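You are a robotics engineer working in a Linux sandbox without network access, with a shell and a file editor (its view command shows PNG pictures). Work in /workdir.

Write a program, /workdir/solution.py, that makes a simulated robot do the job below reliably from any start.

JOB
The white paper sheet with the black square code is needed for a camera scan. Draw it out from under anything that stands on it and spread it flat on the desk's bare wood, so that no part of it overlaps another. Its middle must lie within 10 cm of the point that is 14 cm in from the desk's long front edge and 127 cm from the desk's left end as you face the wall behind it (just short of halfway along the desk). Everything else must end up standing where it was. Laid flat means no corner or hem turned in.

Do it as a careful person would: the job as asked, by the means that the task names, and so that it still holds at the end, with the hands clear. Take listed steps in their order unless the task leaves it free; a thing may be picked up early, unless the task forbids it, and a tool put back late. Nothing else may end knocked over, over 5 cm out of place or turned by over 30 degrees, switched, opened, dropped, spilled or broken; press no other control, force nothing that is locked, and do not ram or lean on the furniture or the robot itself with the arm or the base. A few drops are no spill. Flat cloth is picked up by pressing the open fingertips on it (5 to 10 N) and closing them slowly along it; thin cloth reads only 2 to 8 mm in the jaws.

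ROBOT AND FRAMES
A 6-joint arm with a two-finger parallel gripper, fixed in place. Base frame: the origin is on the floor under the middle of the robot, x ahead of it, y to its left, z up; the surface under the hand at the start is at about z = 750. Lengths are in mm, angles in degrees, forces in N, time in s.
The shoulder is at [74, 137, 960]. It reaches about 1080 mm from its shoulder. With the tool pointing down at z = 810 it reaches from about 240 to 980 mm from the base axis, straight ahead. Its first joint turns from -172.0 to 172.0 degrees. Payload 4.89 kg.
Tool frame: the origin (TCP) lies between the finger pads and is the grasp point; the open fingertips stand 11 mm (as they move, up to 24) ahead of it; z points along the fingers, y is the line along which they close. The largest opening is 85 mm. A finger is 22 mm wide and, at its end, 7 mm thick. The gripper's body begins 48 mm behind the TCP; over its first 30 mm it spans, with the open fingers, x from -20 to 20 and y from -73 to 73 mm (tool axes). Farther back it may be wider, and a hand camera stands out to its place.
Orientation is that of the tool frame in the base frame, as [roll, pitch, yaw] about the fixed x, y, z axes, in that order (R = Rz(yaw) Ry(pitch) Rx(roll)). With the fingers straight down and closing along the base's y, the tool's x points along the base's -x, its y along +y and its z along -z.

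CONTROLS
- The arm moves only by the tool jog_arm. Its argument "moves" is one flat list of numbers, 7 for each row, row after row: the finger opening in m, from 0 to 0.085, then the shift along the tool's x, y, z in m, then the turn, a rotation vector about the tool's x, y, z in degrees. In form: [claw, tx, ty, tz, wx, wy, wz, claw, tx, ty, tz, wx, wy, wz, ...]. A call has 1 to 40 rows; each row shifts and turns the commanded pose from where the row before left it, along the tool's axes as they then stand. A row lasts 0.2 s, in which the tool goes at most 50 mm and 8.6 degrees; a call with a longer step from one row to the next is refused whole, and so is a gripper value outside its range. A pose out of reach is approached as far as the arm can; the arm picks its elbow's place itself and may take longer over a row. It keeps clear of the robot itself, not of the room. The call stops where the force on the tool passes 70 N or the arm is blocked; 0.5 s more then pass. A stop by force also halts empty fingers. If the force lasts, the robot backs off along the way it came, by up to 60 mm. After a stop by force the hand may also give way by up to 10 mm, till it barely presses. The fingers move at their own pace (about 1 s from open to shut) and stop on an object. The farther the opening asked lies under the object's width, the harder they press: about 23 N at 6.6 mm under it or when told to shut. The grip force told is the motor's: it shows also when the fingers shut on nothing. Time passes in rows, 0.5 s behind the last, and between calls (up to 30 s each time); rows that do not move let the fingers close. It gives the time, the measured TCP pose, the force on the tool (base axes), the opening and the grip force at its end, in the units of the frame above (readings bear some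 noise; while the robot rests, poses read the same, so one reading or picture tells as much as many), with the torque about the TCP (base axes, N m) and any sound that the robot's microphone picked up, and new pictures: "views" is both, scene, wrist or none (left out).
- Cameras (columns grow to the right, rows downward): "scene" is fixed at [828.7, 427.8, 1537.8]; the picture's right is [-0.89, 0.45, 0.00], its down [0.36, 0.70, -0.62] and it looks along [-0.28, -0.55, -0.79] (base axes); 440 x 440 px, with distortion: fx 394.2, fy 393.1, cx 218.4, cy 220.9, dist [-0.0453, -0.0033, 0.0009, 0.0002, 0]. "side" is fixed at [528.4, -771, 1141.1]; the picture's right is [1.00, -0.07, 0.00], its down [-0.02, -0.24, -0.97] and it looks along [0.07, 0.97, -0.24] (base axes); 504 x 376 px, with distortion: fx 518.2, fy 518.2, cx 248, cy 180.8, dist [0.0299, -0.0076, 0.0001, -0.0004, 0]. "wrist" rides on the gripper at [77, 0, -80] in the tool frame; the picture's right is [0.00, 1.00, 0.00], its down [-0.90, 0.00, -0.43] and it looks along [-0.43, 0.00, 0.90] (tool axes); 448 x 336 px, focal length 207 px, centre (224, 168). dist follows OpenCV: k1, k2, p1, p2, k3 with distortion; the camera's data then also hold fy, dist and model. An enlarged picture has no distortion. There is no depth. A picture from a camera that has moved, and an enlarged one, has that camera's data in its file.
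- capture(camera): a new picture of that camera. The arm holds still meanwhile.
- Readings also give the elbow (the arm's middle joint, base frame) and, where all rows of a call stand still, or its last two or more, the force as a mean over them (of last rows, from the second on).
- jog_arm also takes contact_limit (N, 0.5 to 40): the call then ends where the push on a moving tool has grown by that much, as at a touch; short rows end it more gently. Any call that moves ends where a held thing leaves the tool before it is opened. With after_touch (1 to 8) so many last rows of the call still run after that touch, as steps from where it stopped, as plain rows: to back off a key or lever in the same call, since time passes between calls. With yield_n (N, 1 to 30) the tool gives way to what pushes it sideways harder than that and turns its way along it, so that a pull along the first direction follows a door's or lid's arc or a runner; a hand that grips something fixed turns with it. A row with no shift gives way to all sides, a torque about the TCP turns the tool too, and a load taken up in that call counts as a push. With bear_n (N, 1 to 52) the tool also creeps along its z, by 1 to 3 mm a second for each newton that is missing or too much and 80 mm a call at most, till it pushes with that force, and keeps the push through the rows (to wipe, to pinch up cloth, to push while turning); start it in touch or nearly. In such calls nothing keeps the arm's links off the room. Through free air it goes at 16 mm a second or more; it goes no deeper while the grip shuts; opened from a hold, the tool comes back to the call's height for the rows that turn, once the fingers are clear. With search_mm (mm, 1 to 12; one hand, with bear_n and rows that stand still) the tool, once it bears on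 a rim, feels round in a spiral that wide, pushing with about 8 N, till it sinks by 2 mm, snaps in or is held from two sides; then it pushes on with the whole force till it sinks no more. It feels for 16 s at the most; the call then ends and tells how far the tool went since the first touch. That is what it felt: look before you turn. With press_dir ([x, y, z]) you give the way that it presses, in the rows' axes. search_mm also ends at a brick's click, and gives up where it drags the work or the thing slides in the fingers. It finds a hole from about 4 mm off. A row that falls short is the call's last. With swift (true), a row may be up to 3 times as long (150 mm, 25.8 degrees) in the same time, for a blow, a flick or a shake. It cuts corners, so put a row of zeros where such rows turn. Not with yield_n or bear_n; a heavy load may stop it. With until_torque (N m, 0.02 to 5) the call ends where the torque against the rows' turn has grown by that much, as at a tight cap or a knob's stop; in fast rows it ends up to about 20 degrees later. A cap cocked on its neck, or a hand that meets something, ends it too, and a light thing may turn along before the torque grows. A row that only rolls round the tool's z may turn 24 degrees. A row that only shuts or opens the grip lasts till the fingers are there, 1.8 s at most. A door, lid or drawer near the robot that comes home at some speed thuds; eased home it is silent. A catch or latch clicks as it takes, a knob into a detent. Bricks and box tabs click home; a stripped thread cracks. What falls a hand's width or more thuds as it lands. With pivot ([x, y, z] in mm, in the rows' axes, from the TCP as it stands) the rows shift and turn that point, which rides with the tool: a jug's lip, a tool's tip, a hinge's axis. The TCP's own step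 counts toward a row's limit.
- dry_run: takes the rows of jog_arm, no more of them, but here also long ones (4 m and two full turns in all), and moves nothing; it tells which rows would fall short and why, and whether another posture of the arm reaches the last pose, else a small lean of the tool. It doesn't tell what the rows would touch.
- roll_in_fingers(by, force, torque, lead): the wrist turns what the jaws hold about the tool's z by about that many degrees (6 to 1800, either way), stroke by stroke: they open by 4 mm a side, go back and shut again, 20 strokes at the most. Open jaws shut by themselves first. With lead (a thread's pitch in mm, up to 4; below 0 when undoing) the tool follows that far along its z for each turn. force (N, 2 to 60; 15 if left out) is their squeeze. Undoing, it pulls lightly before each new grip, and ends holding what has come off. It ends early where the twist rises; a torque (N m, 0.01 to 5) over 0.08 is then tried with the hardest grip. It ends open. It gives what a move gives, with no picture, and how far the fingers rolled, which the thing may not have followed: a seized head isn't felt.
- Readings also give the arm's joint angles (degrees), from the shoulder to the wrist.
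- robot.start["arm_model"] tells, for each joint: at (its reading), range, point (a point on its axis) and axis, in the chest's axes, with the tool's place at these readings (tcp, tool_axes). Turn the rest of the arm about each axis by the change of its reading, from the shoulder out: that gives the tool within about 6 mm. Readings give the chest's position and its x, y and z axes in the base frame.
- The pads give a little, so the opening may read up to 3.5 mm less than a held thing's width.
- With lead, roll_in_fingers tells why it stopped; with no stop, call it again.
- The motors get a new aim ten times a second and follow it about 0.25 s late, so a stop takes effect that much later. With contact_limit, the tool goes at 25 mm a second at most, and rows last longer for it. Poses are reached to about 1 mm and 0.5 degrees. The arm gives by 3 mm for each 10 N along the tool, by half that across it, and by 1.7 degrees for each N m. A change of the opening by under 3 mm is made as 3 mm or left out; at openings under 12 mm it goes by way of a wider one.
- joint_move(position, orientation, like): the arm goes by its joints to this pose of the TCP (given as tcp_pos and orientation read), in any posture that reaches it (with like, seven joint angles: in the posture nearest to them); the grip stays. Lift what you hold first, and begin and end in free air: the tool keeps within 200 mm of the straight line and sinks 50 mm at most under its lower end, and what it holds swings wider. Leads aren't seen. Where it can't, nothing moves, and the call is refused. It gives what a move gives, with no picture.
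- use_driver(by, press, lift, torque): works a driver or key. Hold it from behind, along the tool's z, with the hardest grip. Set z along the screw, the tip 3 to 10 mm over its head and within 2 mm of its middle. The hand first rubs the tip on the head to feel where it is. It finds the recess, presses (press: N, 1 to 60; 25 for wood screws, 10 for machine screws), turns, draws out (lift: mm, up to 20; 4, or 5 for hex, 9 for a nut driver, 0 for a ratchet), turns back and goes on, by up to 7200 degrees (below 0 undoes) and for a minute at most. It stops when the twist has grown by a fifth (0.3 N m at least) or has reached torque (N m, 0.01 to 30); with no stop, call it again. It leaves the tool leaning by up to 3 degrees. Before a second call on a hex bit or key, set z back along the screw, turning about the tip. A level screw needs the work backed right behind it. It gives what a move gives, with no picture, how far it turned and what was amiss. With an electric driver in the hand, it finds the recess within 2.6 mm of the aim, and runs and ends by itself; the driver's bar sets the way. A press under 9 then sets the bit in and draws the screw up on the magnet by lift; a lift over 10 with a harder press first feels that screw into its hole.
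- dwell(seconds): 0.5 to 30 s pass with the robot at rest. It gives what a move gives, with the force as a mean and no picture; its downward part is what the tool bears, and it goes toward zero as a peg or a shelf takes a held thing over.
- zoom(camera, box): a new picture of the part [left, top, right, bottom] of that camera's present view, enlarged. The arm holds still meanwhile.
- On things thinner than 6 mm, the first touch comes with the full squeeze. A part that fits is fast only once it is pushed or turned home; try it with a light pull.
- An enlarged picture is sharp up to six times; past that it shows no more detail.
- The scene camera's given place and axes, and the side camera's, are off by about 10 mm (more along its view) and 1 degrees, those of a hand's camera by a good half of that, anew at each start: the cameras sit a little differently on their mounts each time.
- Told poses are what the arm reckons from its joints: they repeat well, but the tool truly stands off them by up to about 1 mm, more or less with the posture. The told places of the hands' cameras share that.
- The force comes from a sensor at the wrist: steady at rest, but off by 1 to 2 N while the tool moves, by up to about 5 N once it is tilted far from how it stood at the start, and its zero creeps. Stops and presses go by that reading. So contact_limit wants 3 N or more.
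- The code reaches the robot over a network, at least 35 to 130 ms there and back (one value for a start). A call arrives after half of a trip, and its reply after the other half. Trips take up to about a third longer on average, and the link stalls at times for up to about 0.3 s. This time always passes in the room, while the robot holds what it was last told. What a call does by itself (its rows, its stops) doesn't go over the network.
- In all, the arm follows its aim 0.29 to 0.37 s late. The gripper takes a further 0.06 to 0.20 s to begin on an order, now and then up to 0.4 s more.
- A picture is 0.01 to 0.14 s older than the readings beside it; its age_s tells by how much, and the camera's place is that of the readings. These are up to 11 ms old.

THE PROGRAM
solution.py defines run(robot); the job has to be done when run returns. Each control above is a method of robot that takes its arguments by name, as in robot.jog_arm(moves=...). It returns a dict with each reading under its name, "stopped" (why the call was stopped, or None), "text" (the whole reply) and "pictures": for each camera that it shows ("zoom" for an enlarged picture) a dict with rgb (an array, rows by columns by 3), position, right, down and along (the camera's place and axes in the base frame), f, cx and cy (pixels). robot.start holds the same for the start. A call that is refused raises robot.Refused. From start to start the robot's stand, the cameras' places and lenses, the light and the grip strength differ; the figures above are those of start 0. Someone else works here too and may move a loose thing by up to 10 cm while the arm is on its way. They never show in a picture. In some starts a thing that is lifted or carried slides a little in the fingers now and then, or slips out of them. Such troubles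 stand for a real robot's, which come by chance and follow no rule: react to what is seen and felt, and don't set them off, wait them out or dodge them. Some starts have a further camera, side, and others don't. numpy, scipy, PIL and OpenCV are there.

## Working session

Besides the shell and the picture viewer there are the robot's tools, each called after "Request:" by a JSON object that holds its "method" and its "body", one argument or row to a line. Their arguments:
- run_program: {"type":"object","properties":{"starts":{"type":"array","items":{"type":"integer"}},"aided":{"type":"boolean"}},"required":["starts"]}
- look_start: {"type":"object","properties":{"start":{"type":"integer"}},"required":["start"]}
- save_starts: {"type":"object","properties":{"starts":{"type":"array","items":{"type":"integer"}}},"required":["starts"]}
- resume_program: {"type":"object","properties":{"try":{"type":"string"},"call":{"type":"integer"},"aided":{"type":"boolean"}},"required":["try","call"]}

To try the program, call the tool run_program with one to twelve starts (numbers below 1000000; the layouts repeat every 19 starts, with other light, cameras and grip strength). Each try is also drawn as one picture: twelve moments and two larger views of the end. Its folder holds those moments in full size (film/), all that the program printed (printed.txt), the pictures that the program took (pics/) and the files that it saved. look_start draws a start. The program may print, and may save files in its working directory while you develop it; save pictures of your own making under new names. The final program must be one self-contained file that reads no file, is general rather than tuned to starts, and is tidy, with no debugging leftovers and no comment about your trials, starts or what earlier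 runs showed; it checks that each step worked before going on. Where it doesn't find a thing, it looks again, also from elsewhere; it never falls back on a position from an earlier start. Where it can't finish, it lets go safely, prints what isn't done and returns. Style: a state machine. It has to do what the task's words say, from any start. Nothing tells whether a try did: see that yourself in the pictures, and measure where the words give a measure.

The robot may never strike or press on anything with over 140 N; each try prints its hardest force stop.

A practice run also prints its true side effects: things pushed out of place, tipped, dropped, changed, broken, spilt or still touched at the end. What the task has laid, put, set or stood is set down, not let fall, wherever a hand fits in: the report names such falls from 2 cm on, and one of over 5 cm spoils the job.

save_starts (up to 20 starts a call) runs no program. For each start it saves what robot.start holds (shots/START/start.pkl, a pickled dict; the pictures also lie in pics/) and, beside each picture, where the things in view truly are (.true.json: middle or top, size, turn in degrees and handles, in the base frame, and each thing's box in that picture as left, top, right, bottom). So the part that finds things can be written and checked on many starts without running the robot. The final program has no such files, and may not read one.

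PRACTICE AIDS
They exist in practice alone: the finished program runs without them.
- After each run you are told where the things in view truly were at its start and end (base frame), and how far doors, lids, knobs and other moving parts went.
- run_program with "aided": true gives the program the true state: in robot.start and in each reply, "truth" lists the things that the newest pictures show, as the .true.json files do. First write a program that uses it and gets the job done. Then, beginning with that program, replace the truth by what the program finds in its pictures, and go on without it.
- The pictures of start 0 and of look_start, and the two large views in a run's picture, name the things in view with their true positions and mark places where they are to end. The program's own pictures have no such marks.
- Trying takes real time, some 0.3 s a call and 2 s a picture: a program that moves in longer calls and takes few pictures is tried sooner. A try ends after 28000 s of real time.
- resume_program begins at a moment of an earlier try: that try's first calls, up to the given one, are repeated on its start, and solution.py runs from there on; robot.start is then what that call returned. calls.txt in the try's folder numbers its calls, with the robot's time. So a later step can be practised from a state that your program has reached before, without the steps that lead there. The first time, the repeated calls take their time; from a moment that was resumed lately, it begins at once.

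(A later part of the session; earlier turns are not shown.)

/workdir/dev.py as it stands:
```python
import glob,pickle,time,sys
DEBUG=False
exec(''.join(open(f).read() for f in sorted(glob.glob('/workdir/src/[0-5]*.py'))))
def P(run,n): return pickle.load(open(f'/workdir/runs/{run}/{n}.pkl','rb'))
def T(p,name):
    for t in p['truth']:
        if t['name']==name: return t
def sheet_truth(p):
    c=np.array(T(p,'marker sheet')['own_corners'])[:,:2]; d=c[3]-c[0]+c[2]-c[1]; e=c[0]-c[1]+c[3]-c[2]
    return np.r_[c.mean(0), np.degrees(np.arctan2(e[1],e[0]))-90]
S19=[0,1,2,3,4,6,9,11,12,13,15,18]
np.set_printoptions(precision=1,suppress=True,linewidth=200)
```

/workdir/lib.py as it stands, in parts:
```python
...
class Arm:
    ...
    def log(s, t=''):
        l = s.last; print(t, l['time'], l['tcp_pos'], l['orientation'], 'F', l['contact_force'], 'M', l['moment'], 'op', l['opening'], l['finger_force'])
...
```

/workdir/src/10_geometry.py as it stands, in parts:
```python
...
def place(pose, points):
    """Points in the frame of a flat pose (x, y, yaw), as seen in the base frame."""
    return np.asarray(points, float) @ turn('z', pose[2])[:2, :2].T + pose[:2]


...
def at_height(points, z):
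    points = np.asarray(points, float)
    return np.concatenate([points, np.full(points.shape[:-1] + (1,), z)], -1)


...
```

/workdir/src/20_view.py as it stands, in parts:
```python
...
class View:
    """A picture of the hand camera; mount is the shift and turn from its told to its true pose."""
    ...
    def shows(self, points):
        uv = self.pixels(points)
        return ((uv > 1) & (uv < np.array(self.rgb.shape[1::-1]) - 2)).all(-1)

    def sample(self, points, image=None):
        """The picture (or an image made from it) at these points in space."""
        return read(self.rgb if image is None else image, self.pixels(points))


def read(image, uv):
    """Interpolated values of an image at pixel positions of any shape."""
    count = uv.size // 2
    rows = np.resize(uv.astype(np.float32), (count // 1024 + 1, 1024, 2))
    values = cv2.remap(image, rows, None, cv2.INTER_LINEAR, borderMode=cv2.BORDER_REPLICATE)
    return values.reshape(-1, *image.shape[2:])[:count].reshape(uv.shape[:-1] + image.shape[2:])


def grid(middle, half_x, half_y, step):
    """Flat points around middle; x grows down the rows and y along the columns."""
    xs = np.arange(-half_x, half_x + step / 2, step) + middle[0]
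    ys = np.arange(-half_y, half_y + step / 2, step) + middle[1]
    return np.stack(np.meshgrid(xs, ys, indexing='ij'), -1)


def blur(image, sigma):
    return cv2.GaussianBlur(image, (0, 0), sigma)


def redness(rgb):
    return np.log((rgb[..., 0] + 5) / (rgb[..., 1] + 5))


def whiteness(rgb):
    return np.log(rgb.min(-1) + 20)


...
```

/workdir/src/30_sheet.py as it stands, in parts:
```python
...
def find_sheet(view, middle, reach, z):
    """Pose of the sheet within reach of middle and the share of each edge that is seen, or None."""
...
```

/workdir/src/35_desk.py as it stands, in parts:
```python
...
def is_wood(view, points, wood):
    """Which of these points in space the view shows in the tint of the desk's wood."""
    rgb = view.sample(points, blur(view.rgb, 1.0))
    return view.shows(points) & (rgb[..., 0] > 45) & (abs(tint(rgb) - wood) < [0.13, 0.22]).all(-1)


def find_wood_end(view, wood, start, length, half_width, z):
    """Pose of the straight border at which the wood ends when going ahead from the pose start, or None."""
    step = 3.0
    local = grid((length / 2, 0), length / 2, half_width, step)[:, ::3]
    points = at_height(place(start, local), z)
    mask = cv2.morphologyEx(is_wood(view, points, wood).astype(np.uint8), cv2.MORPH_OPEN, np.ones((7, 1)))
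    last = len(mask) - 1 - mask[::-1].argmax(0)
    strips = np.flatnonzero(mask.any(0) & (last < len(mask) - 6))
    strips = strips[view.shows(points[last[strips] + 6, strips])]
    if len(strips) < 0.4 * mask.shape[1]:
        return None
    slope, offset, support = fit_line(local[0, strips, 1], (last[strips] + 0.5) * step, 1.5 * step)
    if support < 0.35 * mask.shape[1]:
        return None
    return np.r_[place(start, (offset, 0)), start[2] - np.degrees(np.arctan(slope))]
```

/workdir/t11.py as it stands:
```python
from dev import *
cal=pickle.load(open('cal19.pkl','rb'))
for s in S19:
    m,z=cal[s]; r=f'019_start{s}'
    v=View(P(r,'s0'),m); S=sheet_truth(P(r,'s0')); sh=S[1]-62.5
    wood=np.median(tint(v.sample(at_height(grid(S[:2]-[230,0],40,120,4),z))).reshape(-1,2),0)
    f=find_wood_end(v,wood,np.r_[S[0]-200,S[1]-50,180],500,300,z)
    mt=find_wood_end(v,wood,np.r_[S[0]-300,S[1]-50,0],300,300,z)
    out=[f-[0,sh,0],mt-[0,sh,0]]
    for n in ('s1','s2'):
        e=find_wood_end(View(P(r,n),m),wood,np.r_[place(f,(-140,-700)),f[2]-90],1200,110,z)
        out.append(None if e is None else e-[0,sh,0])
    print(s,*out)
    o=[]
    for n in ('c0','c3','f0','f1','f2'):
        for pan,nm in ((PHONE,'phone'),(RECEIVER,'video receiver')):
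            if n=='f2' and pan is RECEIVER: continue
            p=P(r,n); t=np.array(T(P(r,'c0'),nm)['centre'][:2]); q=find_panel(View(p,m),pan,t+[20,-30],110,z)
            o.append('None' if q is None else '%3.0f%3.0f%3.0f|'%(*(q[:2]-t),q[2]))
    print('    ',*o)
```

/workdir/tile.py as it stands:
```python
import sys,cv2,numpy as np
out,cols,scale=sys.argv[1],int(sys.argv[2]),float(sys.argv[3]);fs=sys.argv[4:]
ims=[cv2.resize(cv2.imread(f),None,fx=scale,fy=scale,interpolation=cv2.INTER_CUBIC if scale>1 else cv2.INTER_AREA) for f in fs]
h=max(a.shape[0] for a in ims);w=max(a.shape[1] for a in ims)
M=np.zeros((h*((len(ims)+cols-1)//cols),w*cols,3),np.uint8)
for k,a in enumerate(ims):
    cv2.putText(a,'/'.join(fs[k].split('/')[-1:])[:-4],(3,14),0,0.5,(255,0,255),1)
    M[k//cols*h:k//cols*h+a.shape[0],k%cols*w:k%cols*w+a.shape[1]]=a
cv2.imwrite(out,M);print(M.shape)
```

View /tmp/a.png

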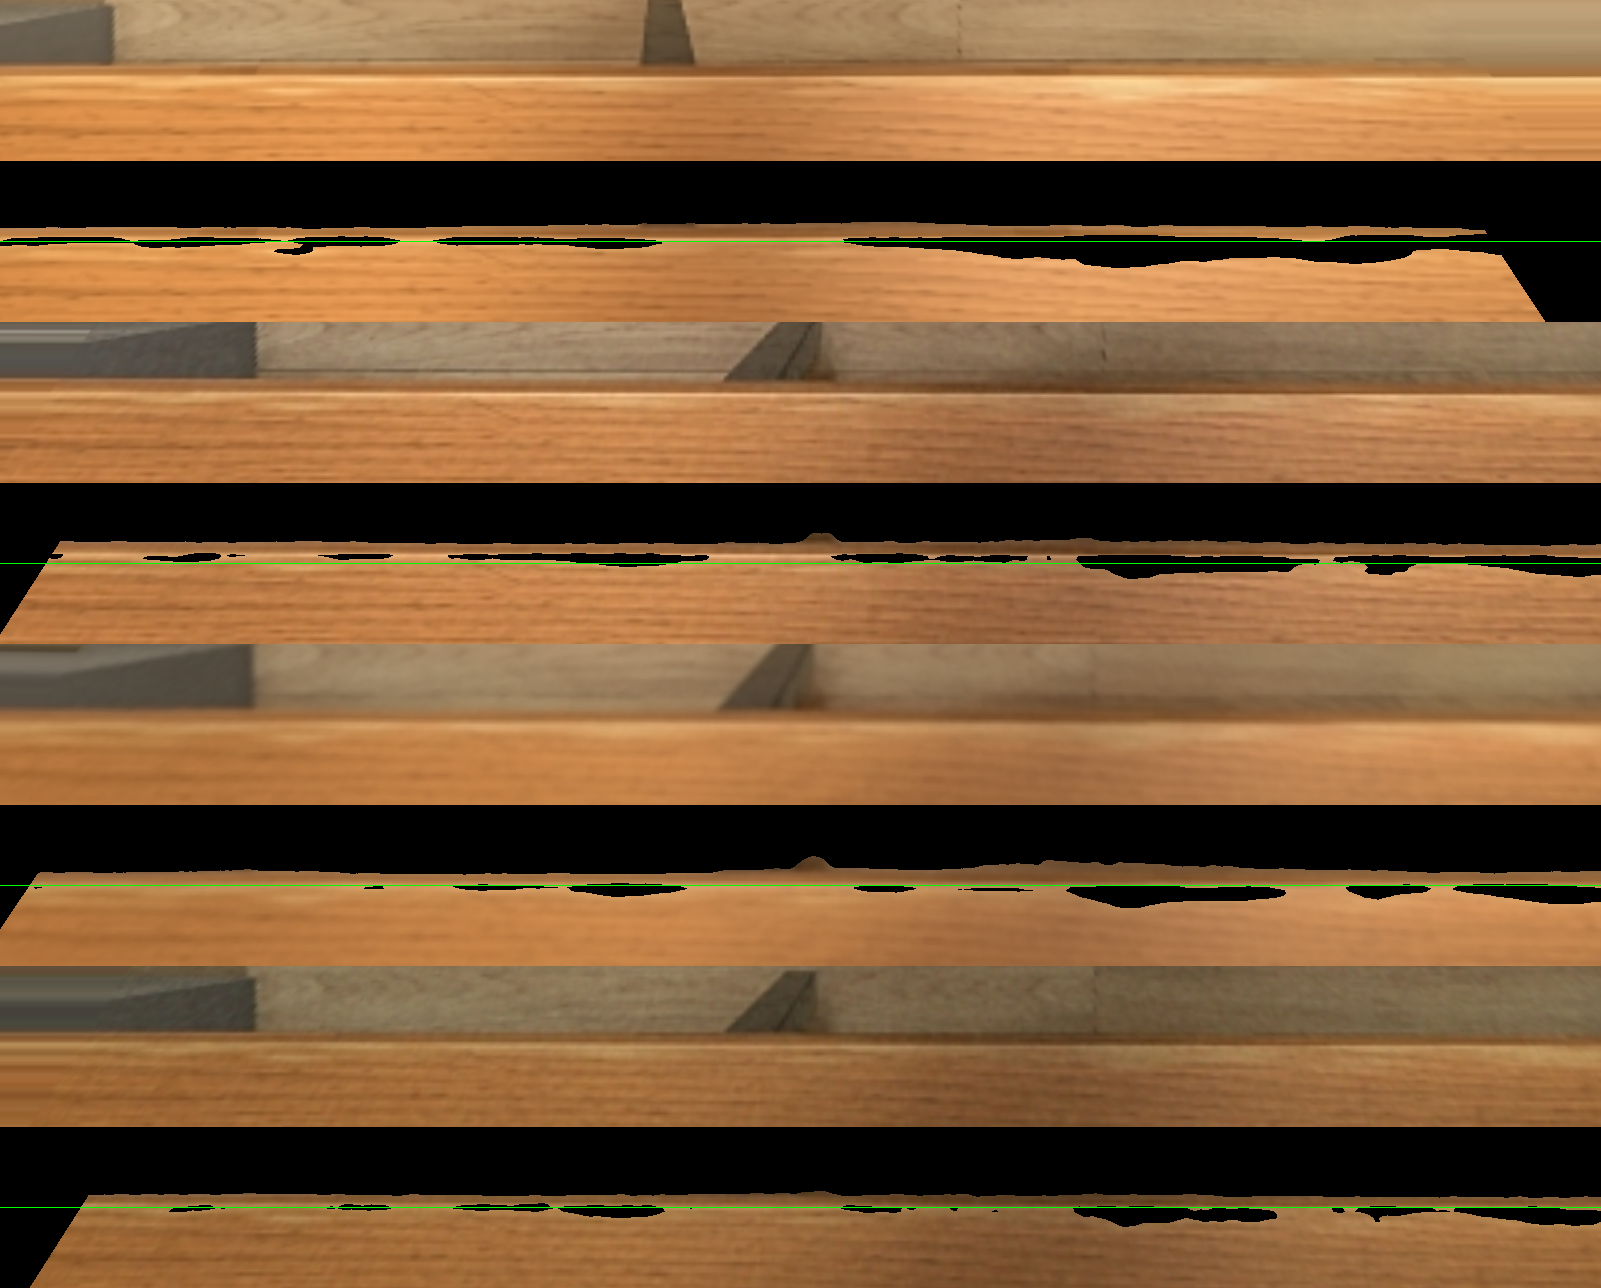

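```bash
cd /workdir && python - <<'E'
s=open('src/35_desk.py').read()
s=s.replace("""    mask = cv2.morphologyEx(is_wood(view, points, wood).astype(np.uint8), cv2.MORPH_OPEN, np.ones((7, 1)))
""","""    mask = is_wood(view, points, wood).astype(np.uint8)
    for operation in (cv2.MORPH_CLOSE, cv2.MORPH_OPEN):
        mask = cv2.morphologyEx(mask, operation, np.ones((7, 1)))
""")
open('src/35_desk.py','w').write(s)
E
cat > src/45_wires.py <<'E'
# ------------------------------------------------------------------ the wires

class Wire:
    """A thin stiff wire: its course around its own pose, and whether it is red or dark."""

    name = 'wire'

    def __init__(self, course, red):
        self.course, self.red = course, red
        along = np.gradient(course, axis=0)
        self.normals = along[:, ::-1] * [1, -1] / np.linalg.norm(along, axis=1, keepdims=True)

    def contrast(self, view, image, poses, z):
        """For each pose and each point of the course, how far the image stands out over both sides."""
        cos, sin = (f(np.radians(poses[:, 2:])) for f in (np.cos, np.sin))
        values = []
        for x, y in (np.transpose(self.course + side * self.normals) for side in (0, -2.2, 2.2)):
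            points = np.stack([cos * x - sin * y, sin * x + cos * y], -1) + poses[:, None, :2]
            values.append(view.sample(at_height(points, z + WIRE_THICKNESS / 2), image))
        return values[0] - np.maximum(values[1], values[2])


def find_wires_on_sheet(view, sheet, z):
    """The wires that lie on the sheet's blank part, each with its pose."""
    step = 0.5
    local = grid((0, 0), *(SHEET_HALF - 1), step)
    points = at_height(place(sheet, local), z + WIRE_THICKNESS / 2)
    rgb = view.sample(points)
    white = blur(whiteness(rgb), 1.0)
    ground = cv2.morphologyEx(white, cv2.MORPH_CLOSE, cv2.getStructuringElement(cv2.MORPH_ELLIPSE, (11, 11)))
    paper = view.shows(points) & (ground > np.percentile(white, 80) - 0.9) & (abs(local).max(-1) > CODE_HALF)
    count, labels = cv2.connectedComponents((paper & (ground - white > 0.25)).astype(np.uint8))
    wires = []
    for label in range(1, count):
        blob = labels == label
        spots = points[blob][:, :2]
        if len(spots) < 150:
            continue
        middle = spots.mean(0)
        along = (spots - middle) @ np.linalg.svd(spots - middle, full_matrices=False)[2][0]
        if np.ptp(along) < 50 or len(spots) * step ** 2 / np.ptp(along) > 5:
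            continue
        stations = np.arange(along.min() + 1.5, along.max() - 1.5, 3.0)
        course = np.array([spots[abs(along - station) < 1.5].mean(0) for station in stations]) - middle
        if np.linalg.norm(np.diff(course, 2, axis=0), axis=1).mean() < 0.6:
            red = np.median(redness(rgb[blob])) - np.median(redness(rgb[paper])) > 0.15
            wires.append((Wire(course, red), np.r_[middle, 0.0]))
    return wires


def find_wire(view, wire, near, reach, z):
    """Pose of a known wire within reach of the pose near, or None."""
    rgb = blur(view.rgb, 0.7)
    image = redness(rgb) if wire.red else -np.log(rgb.max(-1) + 20)
    best = near
    for span, step, swing, turn_step in ((reach, 1.0, 24, 1.5), (1.5, 0.25, 2, 0.25)):
        spots = grid(best[:2], span, span, step).reshape(-1, 2)
        yaws = best[2] + np.arange(-swing, swing + turn_step / 2, turn_step)
        scores = np.array([np.clip(wire.contrast(view, image, at_height(spots, yaw), z), -0.1, 0.15).mean(1)
                           for yaw in yaws])
        row, column = np.unravel_index(scores.argmax(), scores.shape)
        best = np.r_[spots[column], yaws[row]]
        if DEBUG and step == 1:
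            print('   top %.3f other %.3f' % (scores.max(), scores[:, np.linalg.norm(spots - best[:2], axis=1) > 8].max()), end='')
    seen = wire.contrast(view, image, best[None], z)[0] > 0.03
    if DEBUG: print(' %.3f seen %.2f' % (scores.max(), seen.mean()), end=' ')
    return best if seen.mean() > 0.6 else None

E
cat > src/00_head.py <<'E'
import numpy as np
import cv2
from scipy.optimize import least_squares
from scipy.spatial.transform import Rotation

SHEET_HALF = np.array([105.0, 148.5])
CODE_HALF = 45.0
WIRE_THICKNESS = 1.5

E
sed -i 's/^    o=\[\]/    continue\n    o=[]/' t11.py; python t11.py
cat > t13.py <<'E'
from dev import *
import dev
dev.DEBUG=True
cal=pickle.load(open('cal19.pkl','rb')); m,z=cal[0]
for r,n,S in (('021_start0','p2',(790,70)),('012_start0','p2',(780,60))):
    p=P(r,n); v=View(p,m); f=find_sheet(v,S,40,z); print(f)
    if 'truth' in p: print(sheet_truth(p),T(p,'black jumper wire')['centre'],T(p,'red jumper wire')['centre'])
    ws=find_wires_on_sheet(v,f[0],z)
    for w,pose in ws:
        print(w.red,pose,len(w.course), np.linalg.norm(np.diff(w.course, 2, axis=0), axis=1).mean())
        t=time.time(); print(find_wire(v,w,pose+[5,5,5],30,z),time.time()-t)
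        for n2 in ('p6','p7'): print(n2,find_wire(View(P('016_start0',n2),m),w,np.array([1000,75,14.]),40,z))
        print('none',find_wire(View(P('016_start0','p7'),m),w,np.array([990,170,14.]),40,z))
E
python t13.py; ls runs/009_start0/*.pkl
```

```text
0 [451.8  12.5 180.1] [780.4  12.5   1.8] [ 588.9 1238.3   90.9] [ 588.9 1239.7   89.9]
1 [453.6  12.5 180.3] [780.8  12.5   1.6] [ 587.9 1235.8   90.2] [ 587.9 1236.6   90.3]
2 [457.4  12.5 180. ] [782.8  12.5   1.5] [ 597.5 1233.    90.1] [ 597.5 1238.3   89.5]
3 [454.8  12.5 179.9] [780.4  12.5   1.7] [ 597.7 1235.7   89.9] [ 597.8 1241.2   90.2]
4 [449.2  12.5 180. ] [776.5  12.5   1.4] [ 588.8 1236.8   89.3] [ 588.8 1241.3   88.7]
6 [451.3  12.5 180.3] [778.7  12.5   1.7] [ 585.1 1234.4   89.9] [ 585.1 1240.5   90.2]
9 [456.9  12.5 180.4] [780.9  12.5   1.9] [ 589.2 1228.9   90.8] [ 589.2 1235.7   89.9]
11 [454.3  12.5 180. ] [780.1  12.5   1.6] [ 594.6 1230.8   89.8] [ 594.6 1236.1   89.8]
12 [453.2  12.5 180.2] [780.8  12.5   1.9] [ 588.8 1234.3   90.2] [ 588.8 1239.7   90.5]
13 [451.9  12.5 180.4] [781.2  12.5   1.5] [ 583.2 1236.1   90.2] [ 583.2 1240.    90.4]
15 [454.2  12.5 180. ] [779.7  12.5   1.7] [ 594.5 1238.    89.4] [ 594.5 1241.9   89.7]
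18 [454.7  12.5 180.1] [779.1  12.5   1.7] [ 592.3 1244.3   89.7] [ 592.3 1248.3   90.1]
(array([769.1, 102.6, -36.3]), array([0. , 0.1, 1. , 0.5]))
[768.8 101.2 -36.2] [862.0, 91.0, 754.0] [873.0, 87.0, 754.0]
False [862.   92.4   0. ] 37 0.30540805999817083
   top 0.150 other 0.082 0.150 seen 1.00 [861.8  91.4  -1. ] 1.0168864727020264
   top -0.003 other -0.005 -0.002 seen 0.08 p6 None
   top 0.064 other 0.032 0.070 seen 0.68 p7 [992.8  76.8  -0.5]
   top 0.049 other 0.021 0.053 seen 0.54 none None
True [872.2  87.5   0. ] 39 0.2874782242195201
   top 0.150 other 0.047 0.150 seen 1.00 [872.   86.7  -0.8] 1.7454447746276855
   top 0.006 other 0.001 0.006 seen 0.15 p6 None
   top 0.032 other 0.021 0.036 seen 0.41 p7 None
   top 0.033 other 0.028 0.039 seen 0.33 none None
(array([778.7,  61.9, -39.3]), array([0.7, 0.7, 1. , 0.7]))
False [882.6  75.4   0. ] 19 0.2572845702790934
   top 0.145 other 0.097 0.147 seen 1.00 [882.6  74.9   0. ] 0.6448805332183838
   top 0.017 other 0.009 0.019 seen 0.42 p6 None
   top 0.140 other 0.100 0.147 seen 1.00 p7 [1004.8  101.2    2.5]
   top 0.083 other 0.073 0.088 seen 0.79 none [956.2 207.   -2.8]
False [857.   24.9   0. ] 20 0.3715028534810599
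   top 0.146 other 0.074 0.148 seen 1.00 [857.3  25.2  -0.2] 0.4201209545135498
   top 0.018 other 0.009 0.020 seen 0.40 p6 None
   top 0.069 other 0.064 0.107 seen 0.75 p7 [974.5  53.  -12. ]
   top 0.056 other 0.040 0.060 seen 0.55 none None
runs/009_start0/p0.pkl
runs/009_start0/p1.pkl
runs/009_start0/p2.pkl
runs/009_start0/p3.pkl
runs/009_start0/p4.pkl
runs/009_start0/p5.pkl
runs/009_start0/p6.pkl
runs/009_start0/p7.pkl
runs/009_start0/p8.pkl
```

```bash
cd /workdir && cat > t14.py <<'E'
from dev import *
cal=pickle.load(open('cal19.pkl','rb')); m,z=cal[0]
p=P('021_start0','p2'); v=View(p,m); f=find_sheet(v,(790,70),40,z); ws=find_wires_on_sheet(v,f[0],z)
rows=[]
for v,mid in ((v,(868,88)),(View(P('016_start0','p7'),m),(990,70)),(View(P('009_start0','p8'),m),(1010,75))):
    g=at_height(grid(mid,40,75,0.25),z+0.75); rgb=v.sample(g)
    rd=redness(blur(rgb,1.5)); dk=-np.log(blur(rgb,1.5).max(-1)+20)
    def n(a): return cv2.cvtColor(cv2.normalize(a,None,0,255,cv2.NORM_MINMAX),cv2.COLOR_GRAY2RGB)
    im=255*(rgb/255)**0.6
    for w,pose in ws:
        q=find_wire(v,w,np.r_[mid,0],30,z); print(q)
        if q is not None:
            for pt in place(q,w.course): cv2.circle(im,(int((pt[1]-mid[1]+75)*4),int((pt[0]-mid[0]+40)*4)),1,(0,255,0))
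    rows.append(np.hstack([im,n(rd),n(dk)])); print(rd.min(),rd.max())
cv2.imwrite('/tmp/a.png',np.vstack(rows)[...,::-1].clip(0,255).astype(np.uint8))
E
python t14.py
```

```text
[861.8  91.2  -1. ]
[872.   86.8  -0.8]
-0.00600882 0.5005934
[992.8  76.8  -0.5]
[988.5  64.2 -18.8]
-0.00913049 1.1164426
[1006.5   76.    13.2]
[1018.2   73.8   13. ]
-0.066419914 0.9912844
```

View /tmp/a.png

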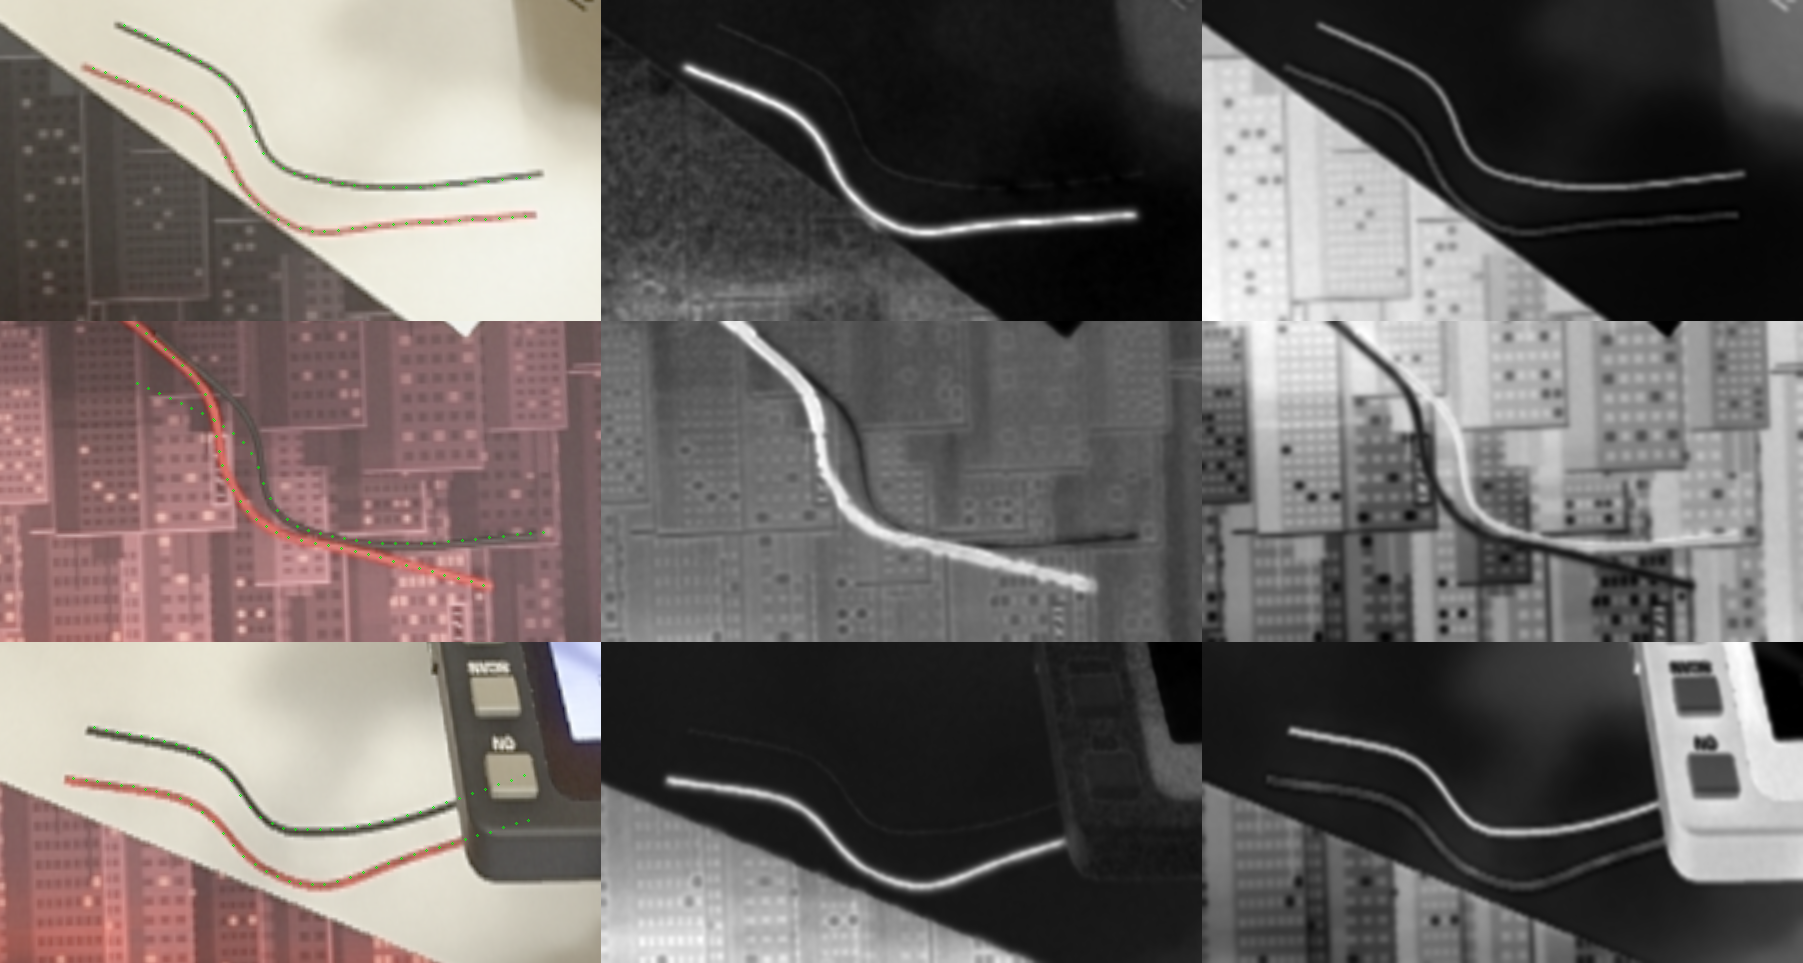

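```bash
cd /workdir && cat > src/45_wires.py <<'E'
# ------------------------------------------------------------------ the wires

class Wire:
    """A thin red or dark wire; its course runs around its middle point, which carries its pose."""

    def __init__(self, course, red):
        self.name = 'red wire' if red else 'dark wire'
        self.course, self.red = course, red
        along = np.gradient(course, axis=0)
        self.normals = along[:, ::-1] * [1, -1] / np.linalg.norm(along, axis=1, keepdims=True)

    def contrast(self, view, image, spots, yaw, z):
        """With the middle at each of the spots, how far the image stands out over both sides of the course."""
        courses = (place(np.r_[0, 0, yaw], self.course + side * self.normals) for side in (0, -2.2, 2.2))
        on, left, right = (view.sample(at_height(spots[:, None] + course, z + WIRE_THICKNESS / 2), image)
                           for course in courses)
        return np.clip(on - np.maximum(left, right), -0.05, 0.15)


def find_wires_on_sheet(view, sheet, z):
    """The wires that lie on the sheet's blank part, each with its pose."""
    step = 0.5
    local = grid((0, 0), *(SHEET_HALF - 1), step)
    points = at_height(place(sheet, local), z + WIRE_THICKNESS / 2)
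    rgb = view.sample(points)
    white = blur(whiteness(rgb), 1.0)
    ground = cv2.morphologyEx(white, cv2.MORPH_CLOSE, cv2.getStructuringElement(cv2.MORPH_ELLIPSE, (11, 11)))
    paper = view.shows(points) & (ground > np.percentile(white, 80) - 0.9) & (abs(local).max(-1) > CODE_HALF)
    count, labels = cv2.connectedComponents((paper & (ground - white > 0.25)).astype(np.uint8))
    wires = []
    for label in np.flatnonzero(np.bincount(labels.ravel())[1:] > 150) + 1:
        blob = labels == label
        spots = points[blob][:, :2]
        spread = spots - spots.mean(0)
        along = spread @ np.linalg.svd(spread, full_matrices=False)[2][0]
        if np.ptp(along) < 50 or len(spots) * step ** 2 / np.ptp(along) > 5:
            continue
        stations = np.arange(along.min() + 1.5, along.max() - 1.5, 3.0)
        course = np.array([spots[abs(along - station) < 1.5].mean(0) for station in stations])
        if np.linalg.norm(np.diff(course, 2, axis=0), axis=1).mean() < 0.6:
            red = np.median(redness(rgb[blob])) - np.median(redness(rgb[paper])) > 0.15
            middle = course[len(course) // 2]
            wires.append((Wire(course - middle, red), np.r_[middle, 0.0]))
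    return wires


def find_wire(view, wire, near, reach, z):
    """Pose of a known wire within reach of the pose near, or None; it may have bent at its middle."""
    rgb = blur(view.rgb, 0.8)
    image = redness(rgb) if wire.red else -np.log(rgb.max(-1) + 20)
    spots = grid(near[:2], reach, reach, 1.0).reshape(-1, 2)
    yaws = near[2] + np.arange(-36, 37, 1.5)
    scores = np.array([[half.mean(1) for half in np.array_split(wire.contrast(view, image, spots, yaw, z), 2, 1)]
                       for yaw in yaws])
    totals = scores.max(0).mean(0)
    best = totals.argmax()
    rival = totals[np.linalg.norm(spots - spots[best], axis=1) > 15].max()
    if DEBUG: print('   top %.3f other %.3f' % (totals[best], rival), yaws[scores[:, :, best].argmax(0)], end=' ')
    if totals[best] < max(0.05, 1.15 * rival):
        return None
    return np.r_[spots[best], yaws[scores[:, :, best].argmax(0)].mean()]

E
cat > t13.py <<'E'
from dev import *
import dev
dev.DEBUG=True
cal=pickle.load(open('cal19.pkl','rb')); m,z=cal[0]
p=P('021_start0','p2'); v=View(p,m); f=find_sheet(v,(790,70),40,z)
ws=find_wires_on_sheet(v,f[0],z)
for w,pose in ws:
    print(w.red,pose,len(w.course))
    t=time.time(); print(find_wire(v,w,pose+[5,5,5],30,z),time.time()-t)
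    print(find_wire(View(P('016_start0','p7'),m),w,np.array([1000,75,5.]),40,z))
    print('home',find_wire(View(P('009_start0','p8'),m),w,np.array([1000,75,5.]),40,z))
    print('none',find_wire(View(P('016_start0','p7'),m),w,np.array([990,190,14.]),40,z))
    print('none',find_wire(v,w,np.array([990,75,14.]),40,z))
E
python t13.py
```

```text
False [871.6  88.    0. ] 37
   top 0.150 other 0.072 [-1.   0.5] [870.6  87.   -0.2] 1.3563179969787598
   top 0.120 other 0.067 [ -2.5 -17.5] [1001.   67.  -10.]
   top 0.123 other 0.086 [14. 14.] home [1017.   75.   14.]
   top 0.054 other 0.049 [-4. 35.] none None
   top 0.023 other 0.020 [-2.5 21.5] none None
True [883.1  83.4   0. ] 39
   top 0.150 other 0.052 [0.5 0.5] [883.1  83.4   0.5] 1.6819727420806885
   top 0.147 other 0.050 [-17.5 -19. ] [998.   57.  -18.2]
   top 0.128 other 0.050 [11. 14.] home [1029.    72.    12.5]
   top 0.013 other 0.012 [-5.5 32. ] none None
   top 0.010 other 0.010 [-2.5 20. ] none None
```

```bash
cd /workdir && grep -n -A6 "def pushpose\|def edgepose" runs/017_start0/solution.py runs/016_start0/solution.py | cut -d- -f3- | head -30; python - <<'E'
import pickle
d=pickle.load(open('shots/3/start.pkl','rb'))
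print({k:(v if k!='rgb' else v.shape) for k,v in d['pictures']['wrist'].items()})
print(d['arm_model'])
p=pickle.load(open('runs/019_start3/c0.pkl','rb'))
print({k:(v if k!='rgb' else v.shape) for k,v in p.items() if k!='truth'})
for t in p['truth']: print({k:v for k,v in t.items() if k!='box'})
E
head -12 runs/021_start0/calls.txt | cut -c1-200; cat mk.sh last.sh
```

```text
runs/017_start0/solution.py:86:def pushpose(c, yaw, lean=42, tip=17.5):
    R = att(yaw, lean)
    return np.array([*c,773.]) - R @ [-11,0,tip], R
def run(robot):
    a = Arm(robot)
    a.go([700,60,1000], att(0,0), claw=70)
    p,R = pushpose((819-25,164+7), -15)

runs/016_start0/solution.py:86:def edgepose(e, yaw, lean, tip=24):
    R = att(yaw, lean)
    return np.array(e) - R @ [11,0,tip], R
def run(robot):
    a = Arm(robot); a.claw=20
    e = a.p + a.R @ [11,0,24]
    for i,(dx,dy,yaw,lean) in enumerate([(12,3,-3,8),(30,8,2,18),(48,13,6,27),(64,17,9,34)]):
{'position': array([ 393.1, -154. , 1065.6]), 'right': array([ 1.5e-03,  1.0e+00, -7.0e-04]), 'down': array([ 0.9023, -0.0011,  0.431 ]), 'along': array([ 0.431 , -0.0013, -0.9023]), 'f': 207.0, 'cx': 224.0, 'cy': 168.0, 'age_s': 0.024, 'rgb': (336, 448, 3)}
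{'at': [-38.29, -5.79, 0.0, 119.07, 113.3, 90.04, -38.27], 'range': [[-170.0, 170.0], [-95.0, 112.0], [0.0, 0.0], [2.0, 164.0], [-66.0, 273.0], [-170.0, 170.0], [-175.0, 175.0]], 'point': [[60.0, 0.0, 0.0], [145.5, 108.3, 0.0], [145.5, 108.3, 0.0], [30.7, 32.1, 422.8], [313.3, -191.1, 267.9], [392.0, -91.4, 267.9], [470.5, -153.4, 168.0]], 'axis': [[0.0, 0.0, 1.0], [0.6196, 0.7849, 0.0], [0.0, 0.0, 0.0], [0.6196, 0.7849, 0.0], [-0.6196, -0.7849, 0.0], [-0.7849, 0.6196, -0.0005], [-0.0001, -0.0009, -1.0]], 'slides': [False, False, False, False, False, False, False], 'tcp': [470.5, -153.6, 25.9], 'tool_axes': [[-1.0, 0.0003, 0.0001], [0.0003, 1.0, -0.0009], [-0.0001, -0.0009, -1.0]]}
{'position': array([ 617.2,   23.3, 1082.1]), 'right': array([-0.1315,  0.9912,  0.0058]), 'down': array([0.7362, 0.0938, 0.6703]), 'along': array([ 0.664 ,  0.0925, -0.7421]), 'f': 414.0, 'cx': 222.0, 'cy': 194.0, 'age_s': 0.054, 'rgb': (336, 448, 3), 'tcp': array([ 713. ,   36.8, 1027.6]), 'R': array([[-0.9506169 , -0.13248883,  0.28066745],
       [-0.12515109,  0.9911619 ,  0.04399207],
       [-0.28401534,  0.00669377, -0.95879637]])}
{'name': 'marker sheet', 'centre': [917.0, 63.0, 753.0], 'corners': [[1071.0, 159.0, 754.0], [877.0, 240.0, 753.0], [763.0, -34.0, 753.0], [957.0, -115.0, 753.0]], 'top_z': 754.0, 'own_corners': [[877.0, 240.0, 753.0], [763.0, -34.0, 753.0], [957.0, -115.0, 753.0], [1071.0, 159.0, 754.0]], 'lies_open': 1.0}
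{'name': 'desk front strip', 'top': [600.0, -320.0, 750.0], 'size': [1200.0, 250.0], 'yaw': -90.0}
{'name': 'lock nut', 'centre': [857.0, -106.0, 877.0], 'size': [9.0, 8.0, 6.0], 'yaw': -90.0, 'tilt': 0, 'foot_top_z': [874.0, 880.0]}
{'name': 'aisle side propeller', 'centre': [851.0, -90.0, 870.0], 'size': [141.0, 150.0, 8.0], 'yaw': -90.0, 'tilt': 0, 'foot_top_z': [866.0, 874.0]}
{'name': 'aisle side small motor', 'centre': [857.0, -106.0, 857.0], 'handles': [[857.0, -106.0, 860.0]], 'moves': 'turns', 'axis': [0.0, 0.0, 1.0], 'pivot': [857.0, -106.0, 850.0], 'now': 0.0, 'shut_open': [0.0, 360.0]}
{'name': 'phone', 'centre': [930.0, 24.0, 828.0], 'size': [72.0, 152.0, 8.0], 'yaw': -93.0, 'tilt': 77, 'foot_top_z': [753.0, 904.0]}
{'name': 'inner whip aerial', 'centre': [962.0, 131.0, 875.0], 'handles': [[968.0, 130.0, 899.0]], 'moves': 'turns', 'axis': [0.01, -1.0, 0.0], 'pivot': [952.0, 132.0, 837.0], 'now': -0.0, 'shut_open': [0.0, 75.0]}
{'name': 'receiver power button', 'centre': [940.0, 110.0, 825.0], 'handles': [[939.0, 110.0, 825.0]], 'moves': 'slides', 'axis': [0.96, 0.01, -0.29], 'now': -0.0, 'shut_open': [0.0, 1.0]}
{'name': 'receiver search button', 'centre': [936.0, 110.0, 811.0], 'handles': [[934.0, 110.0, 812.0]], 'moves': 'slides', 'axis': [0.96, 0.01, -0.29], 'now': -0.0, 'shut_open': [0.0, 1.0]}
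{'name': 'receiver band button', 'centre': [931.0, 110.0, 798.0], 'handles': [[930.0, 110.0, 798.0]], 'moves': 'slides', 'axis': [0.96, 0.01, -0.29], 'now': -0.0, 'shut_open': [0.0, 1.0]}
{'name': 'receiver channel button', 'centre': [927.0, 110.0, 784.0], 'handles': [[926.0, 110.0, 785.0]], 'moves': 'slides', 'axis': [0.96, 0.01, -0.29], 'now': -0.0, 'shut_open': [0.0, 1.0]}
{'name': 'outer whip aerial', 'centre': [961.0, 207.0, 877.0], 'handles': [[967.0, 206.0, 900.0]], 'moves': 'turns', 'axis': [0.01, -1.0, 0.0], 'pivot': [951.0, 209.0, 837.0], 'now': -0.0, 'shut_open': [0.0, 75.0]}
{'name': 'receiver record button', 'centre': [923.0, 110.0, 771.0], 'handles': [[922.0, 110.0, 771.0]], 'moves': 'slides', 'axis': [0.96, 0.01, -0.29], 'now': -0.0, 'shut_open': [0.0, 1.0]}
{'name': 'phone stand', 'centre': [965.0, 22.0, 784.0], 'handles': [[980.0, 21.0, 759.0]], 'moves': 'turns', 'axis': [-0.05, -1.0, 0.0], 'pivot': [937.0, 23.0, 831.0], 'now': 44.0, 'shut_open': [0.0, 44.0]}
{'name': 'video receiver', 'centre': [938.0, 172.0, 793.0], 'size': [141.0, 79.0, 15.0], 'yaw': -89.0, 'tilt': 73, 'foot_top_z': [753.0, 833.0]}
{'name': 'cream flight battery', 'centre': [984.0, -91.0, 881.0], 'size': [182.0, 136.0, 49.0], 'yaw': -90.0, 'tilt': 0, 'foot_top_z': [856.0, 906.0]}
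1 1.9 s jog_arm
2 5.8 s joint_move
3 7.6 s jog_arm
4 7.7 s capture
5 9.3 s jog_arm
6 9.4 s capture
7 11.0 s jog_arm
8 11.1 s capture
9 13.5 s jog_arm
10 13.6 s zoom
11 15.0 s jog_arm
12 16.2 s jog_arm
cat lib.py ${1:-body.py} > solution.py
d=$(ls -d runs/*/ | tail -1); echo $d; python3 tile.py pics/t.png ${1:-4} 1 $d/p?.png; tail -1 $d/calls.txt
```

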